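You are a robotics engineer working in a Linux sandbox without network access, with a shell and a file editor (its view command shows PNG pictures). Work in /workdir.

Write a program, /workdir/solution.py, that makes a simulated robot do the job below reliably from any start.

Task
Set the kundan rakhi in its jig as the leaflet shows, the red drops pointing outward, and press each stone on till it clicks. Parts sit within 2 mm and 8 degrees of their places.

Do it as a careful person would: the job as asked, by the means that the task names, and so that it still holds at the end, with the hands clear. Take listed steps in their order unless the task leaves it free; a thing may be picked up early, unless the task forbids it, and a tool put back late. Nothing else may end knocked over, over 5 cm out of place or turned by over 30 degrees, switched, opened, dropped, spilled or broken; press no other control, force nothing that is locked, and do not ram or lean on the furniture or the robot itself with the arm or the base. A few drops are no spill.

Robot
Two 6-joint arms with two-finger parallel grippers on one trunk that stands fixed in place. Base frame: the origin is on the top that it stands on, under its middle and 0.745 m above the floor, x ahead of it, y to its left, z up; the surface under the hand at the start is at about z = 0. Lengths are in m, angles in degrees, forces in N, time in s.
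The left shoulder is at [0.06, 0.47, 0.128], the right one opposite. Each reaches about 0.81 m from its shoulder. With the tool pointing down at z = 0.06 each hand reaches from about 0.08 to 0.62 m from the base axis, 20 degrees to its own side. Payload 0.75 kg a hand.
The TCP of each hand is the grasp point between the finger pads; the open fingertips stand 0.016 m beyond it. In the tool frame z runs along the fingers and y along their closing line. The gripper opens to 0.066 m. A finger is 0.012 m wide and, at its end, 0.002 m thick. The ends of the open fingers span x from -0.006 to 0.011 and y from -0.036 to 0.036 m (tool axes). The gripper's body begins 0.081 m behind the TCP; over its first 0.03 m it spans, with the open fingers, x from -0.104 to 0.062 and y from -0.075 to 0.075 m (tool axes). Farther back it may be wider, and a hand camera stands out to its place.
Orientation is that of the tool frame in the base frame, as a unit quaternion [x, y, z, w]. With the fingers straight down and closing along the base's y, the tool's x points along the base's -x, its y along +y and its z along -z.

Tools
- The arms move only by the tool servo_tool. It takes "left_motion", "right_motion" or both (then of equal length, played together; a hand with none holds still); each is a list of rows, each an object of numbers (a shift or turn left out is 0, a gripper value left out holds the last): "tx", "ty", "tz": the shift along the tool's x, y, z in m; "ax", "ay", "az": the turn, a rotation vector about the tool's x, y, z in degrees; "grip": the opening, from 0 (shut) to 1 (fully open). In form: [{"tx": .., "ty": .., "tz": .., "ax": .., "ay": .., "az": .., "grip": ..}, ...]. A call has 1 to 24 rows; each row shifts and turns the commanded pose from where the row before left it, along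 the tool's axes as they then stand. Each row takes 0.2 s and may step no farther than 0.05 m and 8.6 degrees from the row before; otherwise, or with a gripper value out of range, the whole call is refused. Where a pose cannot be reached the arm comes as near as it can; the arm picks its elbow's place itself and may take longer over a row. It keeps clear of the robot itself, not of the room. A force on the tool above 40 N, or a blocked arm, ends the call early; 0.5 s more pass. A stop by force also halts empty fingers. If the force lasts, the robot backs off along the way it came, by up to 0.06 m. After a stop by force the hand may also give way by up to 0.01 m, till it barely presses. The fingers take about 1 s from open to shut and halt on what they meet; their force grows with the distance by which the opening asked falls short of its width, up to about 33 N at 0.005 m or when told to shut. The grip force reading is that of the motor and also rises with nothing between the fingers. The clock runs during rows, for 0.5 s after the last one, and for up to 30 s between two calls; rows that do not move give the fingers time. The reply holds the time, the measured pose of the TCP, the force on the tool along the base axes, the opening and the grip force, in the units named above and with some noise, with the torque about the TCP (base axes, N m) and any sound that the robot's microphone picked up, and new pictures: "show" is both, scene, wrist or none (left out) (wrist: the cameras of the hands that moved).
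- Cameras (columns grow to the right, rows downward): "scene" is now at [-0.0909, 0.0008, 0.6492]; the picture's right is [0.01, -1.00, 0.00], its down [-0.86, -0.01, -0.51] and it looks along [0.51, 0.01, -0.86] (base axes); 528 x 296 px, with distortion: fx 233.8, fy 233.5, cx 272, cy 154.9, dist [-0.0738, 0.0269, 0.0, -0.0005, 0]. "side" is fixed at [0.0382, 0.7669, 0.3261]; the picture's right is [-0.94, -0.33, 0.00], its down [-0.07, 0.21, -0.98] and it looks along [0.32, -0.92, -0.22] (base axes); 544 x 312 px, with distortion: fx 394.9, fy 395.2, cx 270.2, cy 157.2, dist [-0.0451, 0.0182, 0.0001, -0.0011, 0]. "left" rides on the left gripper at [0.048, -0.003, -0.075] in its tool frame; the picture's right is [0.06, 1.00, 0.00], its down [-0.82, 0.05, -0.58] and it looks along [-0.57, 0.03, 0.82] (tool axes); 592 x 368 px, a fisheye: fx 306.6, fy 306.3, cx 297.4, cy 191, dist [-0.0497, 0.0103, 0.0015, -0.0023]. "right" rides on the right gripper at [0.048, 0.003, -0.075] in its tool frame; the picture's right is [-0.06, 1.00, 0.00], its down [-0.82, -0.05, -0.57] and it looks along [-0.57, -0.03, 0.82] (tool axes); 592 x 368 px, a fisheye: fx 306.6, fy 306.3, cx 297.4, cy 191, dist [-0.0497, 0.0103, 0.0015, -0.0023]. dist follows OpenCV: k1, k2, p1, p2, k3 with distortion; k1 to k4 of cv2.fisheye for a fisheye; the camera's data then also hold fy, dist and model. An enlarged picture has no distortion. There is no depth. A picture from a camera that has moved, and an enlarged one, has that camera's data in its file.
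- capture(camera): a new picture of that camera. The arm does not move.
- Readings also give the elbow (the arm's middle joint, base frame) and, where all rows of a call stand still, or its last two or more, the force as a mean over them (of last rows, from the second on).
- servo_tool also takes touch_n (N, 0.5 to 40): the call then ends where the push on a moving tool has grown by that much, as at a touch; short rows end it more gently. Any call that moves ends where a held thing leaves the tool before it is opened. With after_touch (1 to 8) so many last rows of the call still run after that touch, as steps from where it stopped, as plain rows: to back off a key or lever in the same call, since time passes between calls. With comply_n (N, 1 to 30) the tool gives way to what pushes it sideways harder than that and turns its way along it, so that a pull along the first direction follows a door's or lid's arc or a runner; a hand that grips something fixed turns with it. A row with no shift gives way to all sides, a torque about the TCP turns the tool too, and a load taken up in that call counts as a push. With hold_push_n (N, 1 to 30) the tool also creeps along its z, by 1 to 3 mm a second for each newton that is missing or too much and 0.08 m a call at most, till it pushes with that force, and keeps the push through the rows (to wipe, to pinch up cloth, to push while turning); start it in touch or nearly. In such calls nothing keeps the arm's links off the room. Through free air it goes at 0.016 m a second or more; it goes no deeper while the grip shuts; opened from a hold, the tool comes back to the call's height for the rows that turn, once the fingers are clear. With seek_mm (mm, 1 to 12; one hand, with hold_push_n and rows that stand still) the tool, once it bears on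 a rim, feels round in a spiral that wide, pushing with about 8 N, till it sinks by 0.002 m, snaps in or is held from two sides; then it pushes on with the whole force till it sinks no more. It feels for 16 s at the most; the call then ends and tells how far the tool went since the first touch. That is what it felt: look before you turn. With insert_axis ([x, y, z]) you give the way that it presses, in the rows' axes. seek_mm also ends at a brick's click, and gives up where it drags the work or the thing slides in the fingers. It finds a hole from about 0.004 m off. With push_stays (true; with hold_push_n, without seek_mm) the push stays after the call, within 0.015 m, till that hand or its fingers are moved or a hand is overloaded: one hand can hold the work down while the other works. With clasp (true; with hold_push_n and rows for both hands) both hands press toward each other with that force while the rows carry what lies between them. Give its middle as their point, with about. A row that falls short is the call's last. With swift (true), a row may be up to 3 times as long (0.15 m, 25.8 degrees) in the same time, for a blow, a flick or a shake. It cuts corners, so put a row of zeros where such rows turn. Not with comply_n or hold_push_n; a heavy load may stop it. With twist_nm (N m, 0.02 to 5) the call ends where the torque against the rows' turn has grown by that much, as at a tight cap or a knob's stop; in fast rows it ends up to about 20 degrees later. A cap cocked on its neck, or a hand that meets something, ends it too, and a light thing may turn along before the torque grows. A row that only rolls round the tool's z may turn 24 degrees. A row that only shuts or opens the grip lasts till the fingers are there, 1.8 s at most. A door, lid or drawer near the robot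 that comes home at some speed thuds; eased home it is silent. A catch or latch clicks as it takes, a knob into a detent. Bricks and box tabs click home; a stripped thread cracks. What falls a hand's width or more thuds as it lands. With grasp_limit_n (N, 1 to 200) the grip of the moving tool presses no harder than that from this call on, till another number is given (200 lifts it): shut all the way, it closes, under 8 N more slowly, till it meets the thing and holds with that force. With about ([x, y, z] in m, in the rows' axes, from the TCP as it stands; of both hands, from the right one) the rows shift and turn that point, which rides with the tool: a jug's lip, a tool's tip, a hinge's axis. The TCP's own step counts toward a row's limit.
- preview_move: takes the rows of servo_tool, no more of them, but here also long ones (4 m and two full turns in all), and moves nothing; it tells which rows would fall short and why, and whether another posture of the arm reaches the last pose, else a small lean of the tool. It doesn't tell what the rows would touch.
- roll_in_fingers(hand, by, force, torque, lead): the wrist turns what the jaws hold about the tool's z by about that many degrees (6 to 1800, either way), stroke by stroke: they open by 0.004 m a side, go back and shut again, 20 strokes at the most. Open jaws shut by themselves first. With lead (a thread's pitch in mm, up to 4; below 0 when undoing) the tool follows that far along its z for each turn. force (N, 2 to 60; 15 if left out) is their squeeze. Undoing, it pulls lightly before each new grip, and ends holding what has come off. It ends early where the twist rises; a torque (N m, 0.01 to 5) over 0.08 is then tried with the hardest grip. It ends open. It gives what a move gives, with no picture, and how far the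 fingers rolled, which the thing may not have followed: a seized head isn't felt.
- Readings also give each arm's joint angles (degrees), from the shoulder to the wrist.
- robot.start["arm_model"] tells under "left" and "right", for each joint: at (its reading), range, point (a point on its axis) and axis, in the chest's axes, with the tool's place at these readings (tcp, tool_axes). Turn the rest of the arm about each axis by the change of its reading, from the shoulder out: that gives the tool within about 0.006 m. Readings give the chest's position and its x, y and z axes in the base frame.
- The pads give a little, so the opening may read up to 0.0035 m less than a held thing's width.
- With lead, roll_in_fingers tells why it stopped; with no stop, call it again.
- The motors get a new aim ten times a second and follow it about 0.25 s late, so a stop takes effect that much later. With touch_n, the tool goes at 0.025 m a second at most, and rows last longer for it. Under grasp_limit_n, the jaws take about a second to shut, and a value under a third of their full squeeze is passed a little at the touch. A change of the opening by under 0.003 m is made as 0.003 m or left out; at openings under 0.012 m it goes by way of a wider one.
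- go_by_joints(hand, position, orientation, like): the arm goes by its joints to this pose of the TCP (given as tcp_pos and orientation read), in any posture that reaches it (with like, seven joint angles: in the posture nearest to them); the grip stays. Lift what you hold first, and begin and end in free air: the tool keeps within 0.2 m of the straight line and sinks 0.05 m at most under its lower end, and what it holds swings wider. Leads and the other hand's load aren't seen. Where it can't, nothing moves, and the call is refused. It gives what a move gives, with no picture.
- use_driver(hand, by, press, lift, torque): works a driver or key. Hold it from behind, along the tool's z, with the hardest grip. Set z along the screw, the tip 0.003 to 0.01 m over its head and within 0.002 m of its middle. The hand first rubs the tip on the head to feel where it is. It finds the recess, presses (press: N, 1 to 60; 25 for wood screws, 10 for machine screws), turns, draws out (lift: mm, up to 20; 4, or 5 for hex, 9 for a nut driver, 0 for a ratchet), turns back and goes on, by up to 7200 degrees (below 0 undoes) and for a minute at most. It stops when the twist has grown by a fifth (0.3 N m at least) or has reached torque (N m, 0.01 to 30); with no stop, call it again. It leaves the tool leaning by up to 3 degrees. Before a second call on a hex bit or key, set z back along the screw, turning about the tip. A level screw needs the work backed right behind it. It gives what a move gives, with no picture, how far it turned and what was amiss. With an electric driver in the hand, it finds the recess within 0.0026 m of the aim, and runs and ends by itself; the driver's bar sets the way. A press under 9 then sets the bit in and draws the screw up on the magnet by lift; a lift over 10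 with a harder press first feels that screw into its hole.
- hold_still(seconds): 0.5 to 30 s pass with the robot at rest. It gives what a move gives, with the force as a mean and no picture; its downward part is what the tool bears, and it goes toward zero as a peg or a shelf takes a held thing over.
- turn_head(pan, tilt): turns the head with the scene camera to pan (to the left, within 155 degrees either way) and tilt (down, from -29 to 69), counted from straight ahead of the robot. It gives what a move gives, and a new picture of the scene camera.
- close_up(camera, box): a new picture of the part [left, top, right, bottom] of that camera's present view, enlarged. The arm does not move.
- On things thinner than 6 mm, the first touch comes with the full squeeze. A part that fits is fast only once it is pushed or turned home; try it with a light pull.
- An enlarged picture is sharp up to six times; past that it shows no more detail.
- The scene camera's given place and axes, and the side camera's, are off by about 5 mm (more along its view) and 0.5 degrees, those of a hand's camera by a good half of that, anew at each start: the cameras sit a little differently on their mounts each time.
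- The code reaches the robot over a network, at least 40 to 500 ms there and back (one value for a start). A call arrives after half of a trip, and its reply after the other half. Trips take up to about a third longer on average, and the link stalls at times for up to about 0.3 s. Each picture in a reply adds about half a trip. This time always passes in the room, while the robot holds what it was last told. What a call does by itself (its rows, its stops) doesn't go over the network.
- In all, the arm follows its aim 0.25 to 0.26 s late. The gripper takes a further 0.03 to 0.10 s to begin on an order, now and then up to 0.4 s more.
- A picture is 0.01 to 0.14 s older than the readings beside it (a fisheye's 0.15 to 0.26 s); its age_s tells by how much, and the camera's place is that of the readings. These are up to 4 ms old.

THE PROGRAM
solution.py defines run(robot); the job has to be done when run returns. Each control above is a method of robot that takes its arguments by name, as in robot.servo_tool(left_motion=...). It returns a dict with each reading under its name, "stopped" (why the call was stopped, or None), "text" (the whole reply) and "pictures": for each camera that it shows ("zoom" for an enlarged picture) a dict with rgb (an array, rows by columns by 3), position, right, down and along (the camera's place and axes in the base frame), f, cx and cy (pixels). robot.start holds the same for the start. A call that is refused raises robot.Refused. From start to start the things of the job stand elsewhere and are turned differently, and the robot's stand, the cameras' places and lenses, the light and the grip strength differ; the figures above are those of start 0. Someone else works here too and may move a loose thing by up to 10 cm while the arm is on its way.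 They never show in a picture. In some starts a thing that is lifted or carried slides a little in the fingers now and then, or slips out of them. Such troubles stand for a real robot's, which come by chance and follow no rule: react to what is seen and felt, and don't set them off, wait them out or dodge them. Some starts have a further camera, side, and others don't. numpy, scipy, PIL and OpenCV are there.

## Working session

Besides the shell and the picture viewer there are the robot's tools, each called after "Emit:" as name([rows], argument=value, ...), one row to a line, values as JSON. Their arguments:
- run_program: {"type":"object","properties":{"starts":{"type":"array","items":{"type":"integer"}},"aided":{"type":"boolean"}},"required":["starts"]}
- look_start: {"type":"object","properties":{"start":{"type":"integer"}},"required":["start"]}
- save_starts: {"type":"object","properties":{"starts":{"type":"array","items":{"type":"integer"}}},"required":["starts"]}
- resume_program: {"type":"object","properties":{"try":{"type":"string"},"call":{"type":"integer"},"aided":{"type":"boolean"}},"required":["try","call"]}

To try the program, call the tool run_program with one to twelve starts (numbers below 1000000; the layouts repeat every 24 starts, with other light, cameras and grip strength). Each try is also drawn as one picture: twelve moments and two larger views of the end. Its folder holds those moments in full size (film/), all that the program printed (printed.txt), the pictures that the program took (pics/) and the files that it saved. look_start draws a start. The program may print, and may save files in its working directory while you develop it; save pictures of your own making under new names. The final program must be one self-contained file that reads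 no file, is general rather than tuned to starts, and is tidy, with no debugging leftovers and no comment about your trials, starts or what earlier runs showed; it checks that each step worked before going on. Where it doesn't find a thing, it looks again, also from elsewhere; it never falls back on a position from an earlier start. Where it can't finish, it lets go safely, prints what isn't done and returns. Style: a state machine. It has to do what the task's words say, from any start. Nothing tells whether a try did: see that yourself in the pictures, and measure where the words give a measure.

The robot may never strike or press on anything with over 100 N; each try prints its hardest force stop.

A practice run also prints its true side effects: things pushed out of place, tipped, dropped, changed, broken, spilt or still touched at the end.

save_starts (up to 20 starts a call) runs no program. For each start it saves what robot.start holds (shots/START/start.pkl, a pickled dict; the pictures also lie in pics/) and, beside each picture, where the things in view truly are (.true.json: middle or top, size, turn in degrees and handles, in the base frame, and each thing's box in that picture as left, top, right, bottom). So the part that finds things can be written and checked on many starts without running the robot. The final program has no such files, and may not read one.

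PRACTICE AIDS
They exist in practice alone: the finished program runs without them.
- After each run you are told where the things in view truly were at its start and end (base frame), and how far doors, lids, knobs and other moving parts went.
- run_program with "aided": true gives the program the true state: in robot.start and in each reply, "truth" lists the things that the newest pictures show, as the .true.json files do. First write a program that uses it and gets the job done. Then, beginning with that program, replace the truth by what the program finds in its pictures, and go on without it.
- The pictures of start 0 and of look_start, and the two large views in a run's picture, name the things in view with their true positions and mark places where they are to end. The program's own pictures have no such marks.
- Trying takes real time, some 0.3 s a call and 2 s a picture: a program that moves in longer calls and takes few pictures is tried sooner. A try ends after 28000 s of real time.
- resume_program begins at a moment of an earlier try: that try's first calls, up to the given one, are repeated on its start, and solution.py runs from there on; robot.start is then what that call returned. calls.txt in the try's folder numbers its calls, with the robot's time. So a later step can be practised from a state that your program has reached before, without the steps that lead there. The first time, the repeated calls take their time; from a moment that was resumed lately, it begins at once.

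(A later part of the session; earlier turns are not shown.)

```bash
cd /workdir && ls && wc -l src/*.py && cat build.sh keep.sh && ls runs | tail -20
```

```text
__pycache__
an10.py
an11.py
an12.py
an13.py
an14.py
an15.py
an16.py
an17.py
an18.py
an19.py
an20.py
an21.py
an22.py
an23.py
an24.py
an25.py
an6.py
an7.py
an8.py
an9.py
b2.py
build.sh
bundle.pkl
bundle.py
collect.py
data
dev.py
ed.py
exp1.py
exp2.py
f2.py
faults.py
keep.sh
lost.py
mont.py
old
ov.py
p1.py
pics
plot.py
rec.py
runs
s1.py
s2.py
s3.py
shots
solution.py
src
start0
t1.py
t10.py
t11.py
t12.py
t13.py
t14.py
t15.py
t16.py
t17.pkl
t17.py
t18.out
t18.py
t19.py
t2.py
t20.py
t3.py
t4.py
t5.py
t6.py
t7.py
t8.py
t9.py
v1.py
v2.py
v3.py
v4.py
v5.py
x1.py
x2.py
x3.py
x4.py
x5.py
x6.py
x7.py
x8.py
x9.py
   86 src/a_geometry.py
  174 src/b_shapes.py
  338 src/c_vision.py
  278 src/d_arm.py
   70 src/e_survey.py
  119 src/f_plan.py
  549 src/g_job.py
 1614 total
cd /workdir
if [ "$1" = final ]; then cat src/[a-z]_*.py | grep -v '#D$' > solution.py
elif [ "$1" = faults ]; then cat src/[a-z]_*.py rec.py faults.py > solution.py
else cat src/[a-z]_*.py rec.py > solution.py; fi
python3 -m py_compile solution.py && wc -l solution.py
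cd /workdir
for d in runs/$1*; do n=$(basename $d); mkdir -p data/$n; cp -n $d/pics/*zoom*.png data/$n/; done
du -sh data
034_start10
034_start2
034_start3
034_start4
034_start5
035_start418
035_start431
035_start444
035_start457
035_start470
035_start483
036_start470
037_start0
037_start1
037_start2
037_start3
038_start0
038_start1
038_start2
038_start3
```

```bash
cd /workdir && cat src/g_job.py
```

```text
# -------------------------------------------------------------- state machine

CHART_HEIGHT = 19.0
HEAD_TURNS = ((0, 57), (35, 57), (-35, 57), (0, 40), (0, 69), (70, 57), (-70, 57))
JIG_WIDTH = 100.0
SEARCH_REACH = 55.0
MOST_DOUBT = 14
MOST_SETBACKS = 12


class Job:
    """Each state is a method that does its step, checks it and returns the next state."""

    def __init__(self, robot):
        self.robot = robot
        self.arms = [Arm(robot, side) for side in ("left", "right")]
        self.arm = None
        self.jig = None
        self.stands = []        # what the head camera first saw standing about
        self.patches = []       # what it saw last, less the parts that have been picked since
        self.backings = {}      # the backing's pose by each arm's own measure
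        self.misses = 0         # how often in a row it was not seen there
        self.begin(0)

    def begin(self, step):
        self.step = step        # the leaflet's step that is being done
        self.setbacks = 0
        self.picks = []         # the patches that have been taken for the part
        self.spots = []         # where it is still to be looked for, and from which side
        self.failed = []        # the tool's poses at setbacks
        self.part = None        # the part's pose where it lies, or lay last
        self.fallen = False     # whether that may be anywhere but flat on its stand
        self.grasp = None       # the tool's pose on the part, as planned
        self.held = None        # the part's pose in the tool frame, while it is held
        self.seat = None        # the part's pose on the backing
        self.tries = 0          # how often it has been brought there in this grip
        self.placed = False     # whether it has been let go there
        self.rejections = 0     # how often it was then seen not to sit
        self.tamps = 0          # how often it has been pressed since it was let go

    def run(self):
        state = self.survey
        state = self.robot.resume(self) or state  #D
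        while state and self.setbacks < MOST_SETBACKS + 3:
            self.robot.mark(self, state)  #D
            try:
                state = state()
            except (Setback, self.robot.Refused) as setback:
                print(f"Step {self.step + 1}: {setback}")
                self.robot.say("SETBACK", setback)  #D
                self.setbacks += 1
                self.failed += [self.arm.tool] if self.arm else []
                state = self.recover if self.setbacks < MOST_SETBACKS and self.step < len(LEAFLET) else self.finish
        if self.step < len(LEAFLET):
            print("Not done:", ", ".join(kind.name for kind, _ in LEAFLET[self.step:]))

    @property
    def kind(self):
        return LEAFLET[self.step][0]

    @property
    def backing(self):
        return self.backing_for(self.arm)

    def backing_for(self, arm):
        return self.backings.get(arm, shift(*self.jig[:2], FELT_HEIGHT))

    def built(self):
        """The parts that are set, on the backing. Borders have play, so only stones tell its place."""
        return [solid for kind, seat in LEAFLET[:self.step]
                for solid in moved(kind.shape if kind.is_stone else untraced(kind.shape), seat)]

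    def rakhi(self):
        return moved(BACKING + self.built(), self.backing)

    def place_of(self, patch, arm):
        """The pose, by an arm's own measure, of a part on its stand that the head camera has seen."""
        return shift(*(patch.middle - self.jig)[:2], ON_STAND) @ levelled(self.backing_for(arm))

    def relief(self):
        """What stands around the part."""
        stands = [solid for patch in self.stands for solid in moved(
            [loft("wood", (square(patch.width / 2 - 1), -1))], self.place_of(patch, self.arm))]
        floor = min(solid.corners[:, 2].min() for solid in moved(self.kind.shape, self.part))
        return Relief(floor, stands + self.rakhi())

    def is_holding(self):
        return self.held is not None and abs(self.arm.width + 1.2 - 2 * self.kind.half) < 2

    def off_seat(self, part):
        """How far a pose of the part is from its seat: aside, above and turned."""
        off = inverse(self.backing @ self.seat) @ part
        return np.hypot(*off[:2, 3]), off[2, 3], abs(wrapped(heading(off), self.kind.period))

    def over_seat(self, height):
        """The tool's pose that holds the part over its seat. An outer stone has to pass close by
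        the crystal border, so it is held a little outward and left to its stud to draw in."""
        outward = self.seat[:2, 3] / max(np.hypot(*self.seat[:2, 3]), 1) * min(0.3 + 0.3 * self.tries, 1.2)
        return self.backing @ shift(*outward, height) @ self.seat @ inverse(self.held)

    # Moves and looks that several states share.

    def travel(self, goal, opening=None):
        self.arm.go(raised(self.arm.tool), raised(goal), goal, opening=opening)

    def reach(self, goal, opening=None):
        """Goes straight to a pose if it is close by, and over the top if not."""
        if np.linalg.norm((goal - self.arm.tool)[:2, 3]) > 20 or abs(heading(inverse(self.arm.tool) @ goal)) > 15:
            self.travel(goal, opening)
        else:
            self.arm.go(goal, opening=opening)

    def let_go(self):
        arm = self.arm
        if arm.width < 2 * self.kind.half + 3:
            arm.grip(self.kind.loose)
        self.part, self.held = levelled(arm.tool @ self.held), None
        arm.go(shift(z=20) @ arm.tool)
        arm.grip(2 * self.kind.half + CLEAR)

    def sight(self, shape, guess, radius, uncertainty, reach, around=(), behind=(), **search):
        view = self.arm.look(guess[:3, 3], radius + reach)
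        fit = find_shape(view, shape, guess, uncertainty, reach,
                         around=[*self.arm.fingers(), *around, *view.backdrop(behind)], **search)
        self.robot.sighted(self, view, guess, fit)  #D
        return view, fit

    def sight_part(self, guess, uncertainty, reach, **search):
        """The part's pose close to a guess, or None. A picture tells distance poorly, so the guess has a say."""
        view, fit = self.sight(self.kind.shape, guess, self.kind.radius, uncertainty, reach, **search)
        ray = guess[:3, 3] - view.camera[:3, 3]
        nearer = ray * (ray @ (guess - fit.pose)[:3, 3]) / (ray @ ray)
        nearer *= min(0.5, 0.8 / max(np.linalg.norm(nearer), 1e-6))
        return shift(*nearer) @ fit.pose if fit.support > FAIR_SUPPORT else None

    def other_stones(self):
        """The poses of the stones that might be mistaken for the part: those that are set and those still to come."""
        if not self.kind.is_stone:
            return []
        return [*(self.backing @ seat for kind, seat in LEAFLET[:self.step] if kind.is_stone),
                *(self.place_of(patch, self.arm) for patch in self.patches if patch.width < 20 and patch.has_gem)]

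    def look_for_part(self, point, side, distance, clear, reach):
        """A view of a point's surroundings without the other stones, or None if it is out of reach."""
        tool = view_from(self.arm, side, point, self.backing, distance, clear)
        if tool is None:
            return None
        self.travel(tool, FULL_OPENING)
        view = self.arm.look(point, self.kind.radius + reach)
        for stone in self.other_stones():
            view.ignore(carry(stone, self.kind.shape[0].corners))
        return view

    def find_part(self, spot, side):
        """The pose of the part, if it lies face up near a spot. A look from high up tells where to look closely."""
        arm, kind = self.arm, self.kind
        view = self.look_for_part(spot, side, distance=210, clear=23, reach=SEARCH_REACH)
        places = []
        for trial in fallen_poses(view, kind, spot, SEARCH_REACH, arm.fingers()) if view else []:
            place = view.on_level(view.project(trial[:3, 3]), spot[2])
            if all(np.linalg.norm(place - other) > 12 for other in places):
                places.append(place)
        for place in places[:3]:
            view = self.look_for_part(place, side, distance=150, clear=15, reach=12)
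            fit = view and find_fallen(view, kind, place, arm.fingers(), self.rakhi())
            if fit: self.robot.sighted(self, view, shift(*place), fit)  #D
            if (fit and fit.support > GOOD_SUPPORT and view.has_colours(kind, fit.pose)
                    and all(np.hypot(*(fit.pose - stone)[:2, 3]) > 7 for stone in self.other_stones())):
                return at_rest(fit.pose)
        return None

    def sight_backing(self):
        in_hand = [] if self.held is None else moved(self.kind.shape, self.arm.tool @ self.held)
        for scale in (1, 3):
            view, fit = self.sight(BACKING + self.built(), levelled(self.backing), 50,
                                   spread(1.5, (0.4, 0.4, 2)) * scale ** 2, 5 * scale, in_hand,
                                   headings=np.array([0, -2, 2, -4, 4]) * scale, rises=(0,) if scale == 1 else (0, 3))
            if fit.support > FAIR_SUPPORT:
                self.backings[self.arm], self.misses = fit.pose, 0
                return view
        self.misses += 1
        raise Setback("the backing is not seen")

    def sight_held(self):
        """Sees how the part lies in the fingers, where a stone may roll; tells if it lay as thought."""
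        if not self.is_holding():
            raise Setback(f"the {self.kind.name} has slipped out of the fingers")
        rolls = range(-36, 37, 6) if self.kind.is_stone else (0,)
        for scale in (1, 3):
            thought = self.arm.tool @ self.held
            part = self.sight_part(thought, spread(scale ** 2, (2 * scale ** 2, 2 * scale ** 2, 20)), 3 * scale,
                                   behind=self.rakhi(), headings=rolls)
            if part is not None:
                self.held, off = inverse(self.arm.tool) @ part, inverse(thought) @ part
                return np.linalg.norm(off[:3, 3]) < 1.5 and lean(off) < 4 and abs(
                    wrapped(heading(off), self.kind.period)) < 4
        raise Setback(f"the {self.kind.name} is not seen in the fingers")

    def sight_seated(self):
        """How far the part is from its seat, aside and turned, if it lies flat at its level."""
        self.sight_backing()
        part = self.sight_part(self.backing @ self.seat, spread((2, 2, 0.15), (0.3, 0.3, 20)), 4, around=self.rakhi(),
                               headings=range(-36, 37, 6) if self.kind.is_stone else (-8, -4, 0, 4, 8))
        if part is None:
            return np.inf, np.inf
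        self.part = levelled(part)
        aside, _, turned = self.off_seat(part)
        self.robot.say("   SEATED", np.array([aside, turned]))  #D
        return aside, turned

    def shows_in_place(self, view, step):
        """Whether a view of the finished rakhi shows the part of a step in its place."""
        kind, seat = LEAFLET[step]
        others = [solid for other, place in LEAFLET if place is not seat for solid in moved(other.shape, place)]
        fit = find_shape(view, kind.shape, self.backing @ seat, spread((2, 2, 0.15), (0.3, 0.3, 10)), 3,
                         around=moved(BACKING + others, self.backing) + self.arm.fingers())
        off = inverse(self.backing @ seat) @ fit.pose
        self.robot.say("   review", kind.name, deg(vector_of(off)), round(fit.support, 2), fit.edges)  #D
        return (fit.support > FAINT_SUPPORT and np.hypot(*off[:2, 3]) < 2
                and (kind in (WHITE, GREEN) or abs(heading(off)) < 8))

    def scene_view(self, box):
        return View(self.robot.close_up(camera="scene", box=box)["pictures"]["zoom"])

    # The states.

    def survey(self):
        """Finds the jig and what lies around it with the head camera."""
        for arm in self.arms:
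            park(arm)
        for pan, tilt in np.roll(HEAD_TURNS, -(self.setbacks // 3), 0).tolist():
            lens = self.robot.turn_head(pan=pan, tilt=tilt)["pictures"]["scene"]
            whole = self.scene_view([0, 0, *lens["rgb"].shape[1::-1]])
            jig = jig_among(patches_on([whole], (300, 0, CHART_HEIGHT), 600, 3))
            if jig is None:
                continue
            views = [self.scene_view(box_around(lens, camera_pose(lens), jig.middle + [x, y, 0], 115))
                     for x, y in product((-60, 110), (-150, 150))]
            self.patches = patches_on(views, jig.middle, 350, 1)
            jig = jig_among(self.patches) or jig
            under_way = self.held is not None or self.placed
            if self.jig is not None and np.linalg.norm(jig.middle - self.jig) > 8:
                self.backings = {self.arm: shift(*jig.middle - self.jig) @ self.backing} if under_way else {}
                self.stands = []
            self.jig = jig.middle
            self.stands = self.stands or [patch for patch in self.patches if patch is not jig]
            self.robot.say("  jig", self.jig, len(self.patches))  #D
            return self.recover if under_way else self.choose
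        raise Setback("the jig is not seen")

    def choose(self):
        """Picks the part for the leaflet's next step, and the arm and grasp for it."""
        if self.step == len(LEAFLET):
            return self.review
        kind, seat = LEAFLET[self.step]
        doubts = [patch.doubt(2 * kind.half, kind.surface)
                  + 5 * sum(np.linalg.norm(patch.middle - pick.middle) < 20 for pick in self.picks)
                  for patch in self.patches]
        options = []
        for doubt, patch in sorted(zip(doubts, self.patches), key=lambda pair: pair[0]):
            if doubt > (options[0][1] + 3 if options else MOST_DOUBT):
                break
            for arm in self.arms:
                cost, grasp = best_grasp(arm, kind, self.place_of(patch, arm), seat, self.backing_for(arm), self.failed)
                if grasp is not None:
                    options.append((cost + 2 * (arm is not self.arm), doubt, arm, patch, grasp))
        if not options:
            raise Setback(f"no {kind.name} is seen within reach")
        cost, doubt, arm, patch, grasp = min(options, key=lambda option: option[0])  #D
        self.robot.say("  plan", arm.side, round(cost, 1), round(doubt, 1), patch.middle, "tilt", round(180 - lean(grasp)))  #D
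        *_, arm, patch, self.grasp = min(options, key=lambda option: option[0])
        if self.arm not in (None, arm):
            park(self.arm)
        self.arm = arm
        if arm not in self.backings:
            return self.calibrate
        self.patches.remove(patch)
        self.picks.append(patch)
        self.part, self.seat, self.fallen = self.place_of(patch, arm), seat, False
        return self.locate

    def calibrate(self):
        """Learns the arm's errors from views of the backing and of its own fingers."""
        arm, shape = self.arm, BACKING + self.built()
        calibration = Calibration(arm, self.backing)
        views = varied_views(arm, self.backing, 10)
        for tool in views:
            self.travel(shift(*calibration.backing[:3, 3] - calibration.first[:3, 3]) @ tool, FULL_OPENING)
            if calibration.sightings:
                view, fit = self.sight(shape, calibration.backing, 52, spread(5, 3), 10,
                                       headings=(-2, 0, 2), rises=(-4, 0, 4))
            else:
                view, fit = self.sight(shape, calibration.backing, 50, spread(15, 6), 30,
                                       headings=range(-42, 43, 6), rises=range(-18, 19, 6))
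                fit = fit_shape(view, shape, fit.pose, spread(15, 6), arm.fingers(), reaches=(14, 8, 5, 3, 3))
            if fit.support > FAIR_SUPPORT:
                calibration.add(view, fit)
        if len(calibration.sightings) < 5:
            raise Setback("the backing is not seen")
        ray = FINGERTIP - arm.mount[:3, 3]
        self.travel(pose(views[0][:3, :3], calibration.backing[:3, 3]) @ shift(*-FINGERTIP - 0.55 * ray))
        for opening in (45, 30):
            arm.grip(opening)
            view = arm.look(carry(arm.tool, FINGERTIP), 32)
            fit = find_shape(view, finger_shape(arm.width), arm.tool, spread(4, 0.4), 10,
                             rises=(-6, -3, 0, 3, 6), around=moved(shape, calibration.backing))
            self.robot.say("   fingers", deg(vector_of(inverse(arm.tool) @ fit.pose)), round(fit.support, 2), fit.edges)  #D
            if fit.support > FAIR_SUPPORT:
                calibration.add(view, fit, of_fingers=True)
        self.backings[arm] = calibration.backing
        self.robot.say("  offsets", np.degrees(arm.offsets), "mount", deg(vector_of(inverse(arm.given_mount) @ arm.mount)), "B", deg(vector_of(self.backing)))  #D
        return self.choose

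    def locate(self):
        """Finds the part on its stand with the hand camera."""
        kind = self.kind
        self.travel(shift(z=35) @ self.part @ self.grasp, 2 * kind.half + WIDE)
        view, fit = self.sight(kind.shape, self.part, kind.radius, spread((18, 18, 1), (0.5, 0.5, 90)), 18,
                               headings=kind.headings)
        if fit.support < FAIR_SUPPORT or not view.has_colours(kind, fit.pose):
            raise Setback(f"the {kind.name} is not on its stand")
        self.part = levelled(fit.pose)
        return self.take

    def search(self):
        """Looks for a part that has fallen or been moved, spot by spot. It may have fallen into its place."""
        self.part, self.fallen = self.find_part(*self.spots.pop(0)), True
        if self.part is None:
            if self.spots:
                return self.search
            raise Setback(f"the {self.kind.name} is not found face up along its way")
        self.spots.clear()
        aside, above, turned = self.off_seat(self.part)
        self.placed = aside < 2.5 and above < 2 and turned < 8 and lean(self.part) < 5 and self.rejections < 2
        return self.inspect if self.placed else self.take

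    def take(self):
        """Grips the part at the right height."""
        arm, kind = self.arm, self.kind
        opening = 2 * kind.half + self.plan_grasp()
        self.reach(shift(z=14) @ self.part @ self.grasp, opening)
        for slack in (0, 0.2, 0.5, 1, np.inf):
            self.correct_part()
            arm.settle(self.part @ self.grasp, FINGERTIP, aside=0.9, height=0.5)
            self.correct_part()
            self.held, self.tries, arm.clicked = inverse(self.grasp), 0, False
            arm.grip(0)
            if not self.is_holding():
                raise Setback(f"the fingers did not close on the {kind.name}")
            sunk = -arm.gap(self.part @ self.grasp, FINGERTIP)[2]
            self.robot.say("   width", round(arm.width - 2 * kind.half, 1), "sunk", round(sunk, 1))  #D
            if -0.7 - slack < sunk < 1.3 + slack:
                break
            arm.grip(opening)
            self.held = None
        self.held = inverse(arm.tool) @ self.part
        self.held[1, 3] = 0
        return self.bring

    def plan_grasp(self):
        """Settles the grasp and the turn of the seat; tells how much wider than the part the fingers may open."""
        kind, seat = LEAFLET[self.step]
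        relief = self.relief() if self.fallen else None
        _, grasp = best_grasp(self.arm, kind, self.part, seat, self.backing, self.failed, relief)
        if grasp is None:
            self.part = None
            raise Setback(f"the {kind.name} is out of this arm's reach")
        self.grasp, self.seat = grasp, best_seat(self.arm, kind, seat, grasp, self.backing)[1]
        if relief: self.robot.say("   fallen", deg(vector_of(inverse(self.backing) @ self.part)), "lean", round(lean(self.part)), "cost", round(_, 1), "clearance", np.array([relief.clearances(self.part @ grasp, 2 * kind.half, w).min() for w in (WIDE, NARROW)]), "tilt", round(180 - lean(grasp)))  #D
        if not relief or relief.clearances(self.part @ grasp, 2 * kind.half, WIDE).min() > 0.3:
            return WIDE
        clearance = relief.clearances(self.part @ grasp, 2 * kind.half, NARROW).min()
        self.grasp = shift(z=np.clip(0.2 - clearance, 0, 1.2)) @ grasp
        return NARROW

    def correct_part(self):
        scale = 2 if self.fallen else 1
        part = self.sight_part(self.part, spread(2, (0.5, 0.5, 3)) * scale ** 2, 3 * scale, behind=self.rakhi())
        if part is None:
            raise Setback(f"the {self.kind.name} is not between the fingers")
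        self.part = at_rest(part) if self.fallen else levelled(part)

    def bring(self):
        """Carries the part to just over its seat."""
        arm, kind = self.arm, self.kind
        self.tries += 1
        arm.go(shift(z=12) @ arm.tool)
        for _ in range(3):
            _, self.seat = best_seat(arm, kind, LEAFLET[self.step][1], inverse(self.held), self.backing)
            self.reach(self.over_seat(kind.hover + 12))
            if self.sight_held():
                break
        self.sight_backing()
        arm.settle(self.over_seat(kind.hover), self.held[:3, 3], aside=0.6, height=1.0)
        if not self.sight_held():
            raise Setback(f"the {kind.name} has slid in the fingers")
        self.robot.say("   hover", self.off_seat_now())  #D
        return self.press if kind.is_stone else self.lower

    def off_seat_now(self):  #D
        return deg(vector_of(inverse(self.backing @ self.seat) @ self.arm.tool @ self.held))  #D

    def lower(self):
        """Lowers a border or the tile over its step."""
        arm = self.arm
        arm.creep(self.over_seat(1.5), self.held[:3, 3], aside=0.7, height=0.7, steps=10, stride=3.0)
        self.robot.say("   lowered", self.off_seat_now(), arm.push)  #D
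        aside, above, _ = self.off_seat(arm.tool @ self.held)
        if above > 3.7 + 0.4 * self.tries or aside > (0.75 + 0.15 * self.tries if above > 2.6 else 2):
            raise Setback(f"the {self.kind.name} does not go over its step")
        return self.release

    def press(self):
        """Presses a stone on its stud till it clicks."""
        arm = self.arm
        arm.creep(self.over_seat(1.0), self.held[:3, 3], aside=1.5, height=1.0, steps=10, stride=3.0)
        self.robot.say("   lowered", self.off_seat_now(), arm.push)  #D
        if self.off_seat(arm.tool @ self.held)[1] > STUD_HEIGHT + 0.15 * self.tries and not arm.clicked:
            raise Setback(f"the {self.kind.name} does not get down to its stud")
        arm.push_till_click(self.held[:3, 3], most=22, opening=self.kind.loose)
        aside, above, _ = self.off_seat(arm.tool @ self.held)
        if arm.clicked or self.tries > 1 and aside < 3 and above < 2:
            return self.release
        raise Setback(f"the {self.kind.name} did not click")

    def release(self):
        self.placed = True
        self.let_go()
        return self.inspect

    def inspect(self):
        """Checks that the part sits in its place, and that a stone has clicked."""
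        arm, kind = self.arm, self.kind
        aside, turned = self.sight_seated()
        if not arm.clicked and (aside > 0.9 or turned > 5):
            # What lies askew may seem to sit from one side, but not from two.
            arm.go(shift(*arm.tool[:3, 1] * 40 + [0, 0, 10]) @ arm.tool)
            second = self.sight_seated()
            aside, turned = second if aside == np.inf else np.maximum((aside, turned), second)
        if kind.is_stone and not arm.clicked and aside < 2.5 and self.tamps < 2:
            return self.tamp
        if not (arm.clicked or aside < 1.7 and turned < 7):
            self.placed, self.rejections, self.tamps = False, self.rejections + 1, 0
            raise Setback(f"the {kind.name} does not sit in its place")
        if kind.is_stone and not arm.clicked:
            print(f"Not sure: a {kind.name} sits on its stud, but no click was heard")
        self.begin(self.step + 1)
        return self.choose

    def tamp(self):
        """Presses a stone that sits loose on its stud with the fingertips."""
        arm = self.arm
        self.tamps += 1
        top = carry(self.backing @ self.seat, (0, 0, STONE_TOP + 1))
        goal = pose((self.backing @ self.seat @ self.grasp)[:3, :3], top) @ shift(*-FINGERTIP)
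        self.reach(shift(z=22) @ goal, opening=0)
        arm.settle(shift(z=4) @ goal, FINGERTIP, aside=0.6, height=1.0)
        arm.creep(goal, FINGERTIP, aside=1.5, height=0.7, steps=8, stride=3.0)
        arm.push_till_click(FINGERTIP, most=29)
        arm.go(shift(z=15) @ arm.tool)
        arm.grip(2 * self.kind.half + CLEAR)
        return self.inspect

    def review(self):
        """Looks the whole rakhi over, since setting one part may have shifted another."""
        unseen = range(len(LEAFLET))
        for tool in varied_views(self.arm, self.backing, 4):
            self.travel(tool, FULL_OPENING)
            view = self.sight_backing()
            unseen = [step for step in unseen if not self.shows_in_place(view, step)]
            if not unseen:
                break
        for step in unseen:
            print(f"Not done: the {LEAFLET[step][0].name} of step {step + 1} is not seen in its place")
        return self.finish

    def put_down(self):
        """Lays the part on the mat, best behind the jig, to take it anew."""
        arm, kind = self.arm, self.kind
        options = []
        for way, angle in product(range(-150, 181, 30), range(0, 360, 45)):
            spot = turn(z=way) @ shift(JIG_WIDTH / 2 + 1.4 * kind.half + 15, 0, ON_MAT + 1.5) @ turn(z=angle)
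            tool = shift(*self.backing[:3, 3]) @ spot @ inverse(self.held)
            options.append((strain(arm, tool, self.backing) + abs(way) / 30, tool))
        goal = min(options, key=lambda option: option[0])[1]
        self.travel(shift(z=14) @ goal)
        arm.settle(goal, FINGERTIP, aside=3, height=1.0)
        self.let_go()
        self.fallen = True
        return self.take if self.setbacks < MOST_SETBACKS else self.finish

    def recover(self):
        """Gets the hand clear after a setback and takes the step up again from where it stands."""
        if self.held is not None and (self.arm.clicked or self.placed):
            return self.release
        if self.held is not None and not self.is_holding():
            self.let_go()
        if self.misses > 1:
            self.misses = 0
            return self.survey
        if self.held is not None:
            return self.bring if self.tries < 4 else self.put_down
        if self.placed:
            self.reach(shift(z=20 + 3 * self.setbacks) @ self.backing @ self.seat @ self.grasp,
                       2 * self.kind.half + CLEAR)
            return self.inspect
        if self.part is not None:
            home = self.place_of(self.picks[-1], self.arm)
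            self.spots, self.part = spots_along(self.part, home, self.backing), None
        return self.search if self.spots else self.survey

    def finish(self):
        """Lets go of what is still held and takes the hands clear."""
        if self.is_holding() and not self.arm.clicked and self.setbacks <= MOST_SETBACKS:
            return self.put_down
        if self.held is not None:
            self.let_go()
        for arm in self.arms:
            park(arm)
        return None


def park(arm):
    place = shift(*arm.chain.shoulder + [270, 0, 130]) @ DOWN
    if np.linalg.norm(arm.tool[:3, 3] - place[:3, 3]) > 30:
        arm.go(shift(z=max(130 - arm.tool[2, 3], 0)) @ arm.tool, place)


def spots_along(lost, home, backing):
    """Where a part may lie that was lost between its stand and the backing, each from two sides, the nearest first."""
    way = np.linspace(home[:2, 3], backing[:2, 3], int(np.hypot(*(backing - home)[:2, 3]) / (1.5 * SEARCH_REACH)) + 2)
    spots = sorted([lost[:2, 3], *way], key=lambda spot: np.hypot(*spot - lost[:2, 3]))
    return [(np.r_[spot, home[2, 3]], side) for side in (0, 180) for spot in spots]


def jig_among(patches):
    jig = min(patches, key=lambda patch: patch.doubt(JIG_WIDTH, "red"), default=None)
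    return jig if jig and jig.doubt(JIG_WIDTH, "red") < 5 else None


def run(robot):
    robot = Rec(robot)  #D
    try: Job(robot).run()  #D
    except Done: pass  #D
    finally: robot.save()  #D
    return  #D
    Job(robot).run()
```

```bash
cd /workdir && sh keep.sh 038; grep -n "FAULT" runs/038_start0/notes.txt; awk '/FAULT near 0.77/{f=1} f' runs/038_start0/notes.txt | head -120 | cut -c1-220
```

```text
1.9G	data
29:[47 103s] FAULT moved 0.68
56:[74 140s] FAULT way 0.73
96:[134 286s] FAULT seat 0.93
136:[184 396s] FAULT near 0.99
202:[282 757s] FAULT moved 0.36
203:[283 759s] FAULT moved by [-56.59  31.12]
254:[345 859s] FAULT way 0.15
308:[415 989s] FAULT lift 0.61
371:[511 1163s] FAULT way 0.24
422:[589 1313s] FAULT near 0.77
[589 1313s] FAULT near 0.77
[596 1329s] SETBACK the red drop stone has slipped out of the fingers
[596 1329s] recover 8 red drop stone
[599 1334s] search 8 red drop stone
[603 1342s]    search/search [  2.68 -12.3    6.51   3.78  -0.02  72.73] 0.38 66
[605 1347s]    search/search [ -2.36 -10.35  10.04   8.91   3.21  -0.13] 0.46 110
[607 1352s]    search/search [  8.25 -10.69  10.25  -4.77  -0.13  12.7 ] 0.35 52
[607 1352s] search 8 red drop stone
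[611 1361s]    search/search [   6.85   -7.73    1.86    6.95    2.06 -106.06] 0.36 51
[613 1367s]    search/search [-2.04  0.47  6.86 15.49  5.9   3.72] 0.53 123
[613 1367s] take 8 red drop stone
[613 1367s]    fallen [  7.3  -39.64  -0.1   15.33   6.19   5.62] lean 17 cost 0.9 clearance [0.19 1.26] tilt 4
[616 1379s]    take/correct_part [-1.68  1.08  0.09 -0.04  1.65  0.03] 0.57 159
[631 1400s]   settled 2 [-0.11 -1.58 -2.53] [0.47 0.45 0.47] 534
[632 1400s]    take/correct_part [ 0.57 -0.78 -2.29 -0.84  0.19 -1.15] 0.29 82
[632 1400s] SETBACK the red drop stone is not between the fingers
[632 1400s] recover 8 red drop stone
[632 1400s] search 8 red drop stone
[637 1414s]    search/search [-1.52 -2.68  7.28  0.06 -0.48  0.91] 0.84 200
[637 1414s] take 8 red drop stone
[637 1414s]    fallen [  8.4  -40.12   0.32  -0.06   0.03   2.83] lean 0 cost 1.4 clearance [2.9 2.9] tilt 4
[640 1425s]    take/correct_part [-0.24 -0.69 -0.16 -0.42  0.47  0.5 ] 0.67 187
[674 1467s]   settled 2.5 [2.02 0.43 8.04] [0.56 0.27 1.13] 568
[675 1467s]    take/correct_part [ 0.1   0.47  0.06  0.22  0.55 -0.88] 0.61 172
[676 1470s]    width -1.4 sunk -1.4
[678 1472s]    take/correct_part [-0.34  0.42  0.1   0.71  0.9  -0.31] 0.6 170
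[710 1511s]   settled 2.5 [ 1.05 -0.65 -2.78] [-0.    0.23  0.99] 569
[711 1511s]    take/correct_part [ 0.02  0.15 -0.32  0.62  0.83  0.06] 0.57 162
[712 1514s]    width -1.8 sunk -1.5
[714 1516s]    take/correct_part [ 4.97 -6.08  0.2   0.31  0.01  1.01] 0.08 27
[714 1516s] SETBACK the red drop stone is not between the fingers
[714 1516s] recover 8 red drop stone
[714 1516s] search 8 red drop stone
[719 1528s]    search/search [   0.81   -0.7    11.51    1.55    0.84 -108.86] 0.26 35
[721 1533s]    search/search [ -2.49  -5.41   7.49   0.3    0.28 -43.54] 0.88 177
[721 1533s] take 8 red drop stone
[721 1533s]    fallen [ 22.61  -7.96   0.49  -0.07   0.01 -41.61] lean 0 cost 19.2 clearance [-5.02 -5.02] tilt 12
[723 1542s]    take/correct_part [ 0.13 -0.57 -0.01 -0.11  2.92  0.01] 0.69 174
[728 1548s]   settled 1 [ 0.98 -0.46 -2.02] [ 0.41 -0.08  0.07] 585
[729 1548s]    take/correct_part [-0.03  0.18 -0.08  0.29  2.95 -0.27] 0.69 170
[730 1551s]    width -1.4 sunk 0.4
[730 1551s] bring 8 red drop stone
[733 1557s]    bring/bring/held [ 0.15 -0.01 -0.35 -0.76 -3.94 -1.14] 0.56 117
[735 1560s]    bring/bring/held [-0.4  -0.52 -0.64 -1.05 -2.2   1.04] 0.6 117
[736 1560s]    bring/bring/backing [ 1.66  0.68  0.22  0.01 -0.04 -2.48] 0.11 20
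[737 1560s]    bring/bring/backing [-0.6   3.99  8.87  0.39 -0.03  1.45] 0.33 40
[737 1560s] SETBACK the backing is not seen
[737 1560s] recover 8 red drop stone
[737 1560s] bring 8 red drop stone
[740 1565s]    bring/bring/held [-0.44 -0.11 -0.27  0.22 -0.58  0.18] 0.57 125
[741 1565s]    bring/bring/backing [-2.64  1.86 -0.68 -0.1   0.03 -0.05] 0.11 23
[742 1565s]    bring/bring/backing [ 5.22  2.62 12.77 -0.36 -0.15  0.82] 0.11 11
[742 1565s] SETBACK the backing is not seen
[742 1565s] recover 8 red drop stone
[742 1565s] survey 8 red drop stone
[757 1592s] SETBACK the jig is not seen
[757 1592s] recover 8 red drop stone
[757 1592s] bring 8 red drop stone
[760 1600s]    bring/bring/held [-0.55  0.02 -0.82  0.07 -1.57 -0.24] 0.53 103
[761 1600s]    bring/bring/backing [-4.05  2.81 -0.66 -0.1  -0.03  0.1 ] 0.12 24
[762 1600s]    bring/bring/backing [-1.04  5.35 13.05 -0.17  0.71  1.2 ] 0.39 47
[765 1607s]   settled 1 [-1.06  0.48 -1.36] [-0.15  0.1   0.74] 514
[766 1607s]    bring/bring/held [-0.53 -0.19 -0.67  0.03 -1.58  0.29] 0.62 134
[766 1607s]    hover [ 1.01 -0.37  6.88  0.31 -1.81  0.14]
[766 1607s] press 8 red drop stone
[766 1607s]      creep [-0.05  0.42  5.88] 0.9
[767 1609s]      creep [ 0.08 -0.21  4.  ] 2.0
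[768 1610s]      creep [0.29 0.6  4.4 ] 2.3
[769 1611s]      creep [0.29 0.2  3.2 ] 2.5
[770 1612s]      creep [ 0.32 -0.02  1.6 ] 2.8
[771 1613s]      creep [ 0.33 -0.61  0.71] 2.4
[771 1613s]    lowered [ 1.4   0.66  1.71  0.21 -1.53  0.23] 2.4
[772 1615s]      push 1 [-0.2  -1.06 -2.6 ] 3.0
[773 1616s]      push 4 [-2.29 -3.71 -9.18] 2.4
[774 1617s]      push 7 [ -4.45  -5.11 -13.25] 8.2
[775 1618s]      push 10 [ -4.52  -5.17 -13.45] 11.4
[776 1620s]      push 13 [ -4.65  -5.24 -13.44] 13.5
[777 1621s]      push 16 [ -4.73  -5.33 -13.71] 16.7
[778 1622s]      push 19 [ -5.52  -5.81 -14.3 ] 20.8
[779 1624s]      eased [ -2.67  -3.41 -10.47] -3.3
[779 1624s] SETBACK the red drop stone did not click
[779 1624s] recover 8 red drop stone
[779 1624s] bring 8 red drop stone
[782 1626s]    bring/bring/held [0.03 0.05 0.67 1.06 1.06 0.48] 0.37 68
[783 1626s]    bring/bring/held [-1.07  0.15  0.39  1.16  9.14  0.75] 0.64 91
[785 1630s]    bring/bring/held [0.07 0.12 0.55 0.   0.31 0.18] 0.57 124
[786 1630s]    bring/bring/backing [ 4.52  3.63  2.16  0.   -0.01 -1.46] 0.1 19
[787 1630s]    bring/bring/backing [ 4.48  8.88  7.96 -0.46  1.17  6.2 ] 0.15 16
[787 1630s] SETBACK the backing is not seen
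[787 1630s] recover 8 red drop stone
[787 1630s] put_down 8 red drop stone
[819 1673s]   settled 2.5 [-0.23  1.06  3.85] [-1.01  0.51  2.25] 552
[822 1678s] take 8 red drop stone
[822 1678s]    fallen [  63.47  -35.98  -15.35    0.84   -0.26 -119.26] lean 0 cost 1.6 clearance [2.79 2.79] tilt 8
[824 1680s]    take/correct_part [-2.49 -1.58  0.94 -1.6  -1.4   0.55] 0.39 121
[837 1696s]   settled 1.3 [-1.02  0.72 -0.94] [ 0.97 -0.55  0.62] 570
[838 1696s]    take/correct_part [ 1.75  0.53 -1.22 -0.09  0.18 -0.25] 0.29 95
[838 1696s] SETBACK the red drop stone is not between the fingers
[838 1696s] recover 8 red drop stone
[838 1696s] search 8 red drop stone
[842 1704s]    search/search [   0.06    1.84   -6.33   -7.5     7.51 -119.11] 0.64 142
[842 1704s] take 8 red drop stone
[842 1704s]    fallen [  62.83  -32.84  -12.65   -6.7     7.17 -118.41] lean 9 cost 5.7 clearance [1.84 2.43] tilt 12
[844 1711s]    take/correct_part [ 0.4  -0.29  0.48 -1.16 -0.87  0.35] 0.65 204
[851 1721s]   settled 1.3 [-0.69  0.04 -3.16] [-0.11  0.99  0.65] 569
[852 1721s]    take/correct_part [-0.05 -0.01 -0.14 -0.26 -0.18 -0.09] 0.6 188
[853 1724s]    width -1.4 sunk -0.7
[855 1726s]    take/correct_part [-0.18 -1.06  0.08 -0.03  0.01 -1.32] 0.59 187
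[859 1732s]   settled 1 [-0.52 -0.11 -4.6 ] [-0.5  -0.56  0.22] 569
[860 1732s]    take/correct_part [-0.39  0.07 -0.31 -0.05 -0.33  0.13] 0.62 195
[861 1734s]    width -1.0 sunk -0.2
[861 1734s] bring 8 red drop stone
[864 1739s]    bring/bring/held [-0.43 -0.08 -0.78  0.11 -0.02 -0.11] 0.65 148
[865 1739s]    bring/bring/backing [ 0.68  2.88  3.6  -0.09  0.21 -4.46] 0.27 43
[866 1739s]    bring/bring/backing [ 2.54  3.68  5.95 -0.3   0.21 -1.63] 0.2 19
[866 1739s] SETBACK the backing is not seen
[866 1739s] recover 8 red drop stone
[866 1739s] survey 8 red drop stone
[881 1766s] SETBACK the jig is not seen
[881 1766s] recover 8 red drop stone
```

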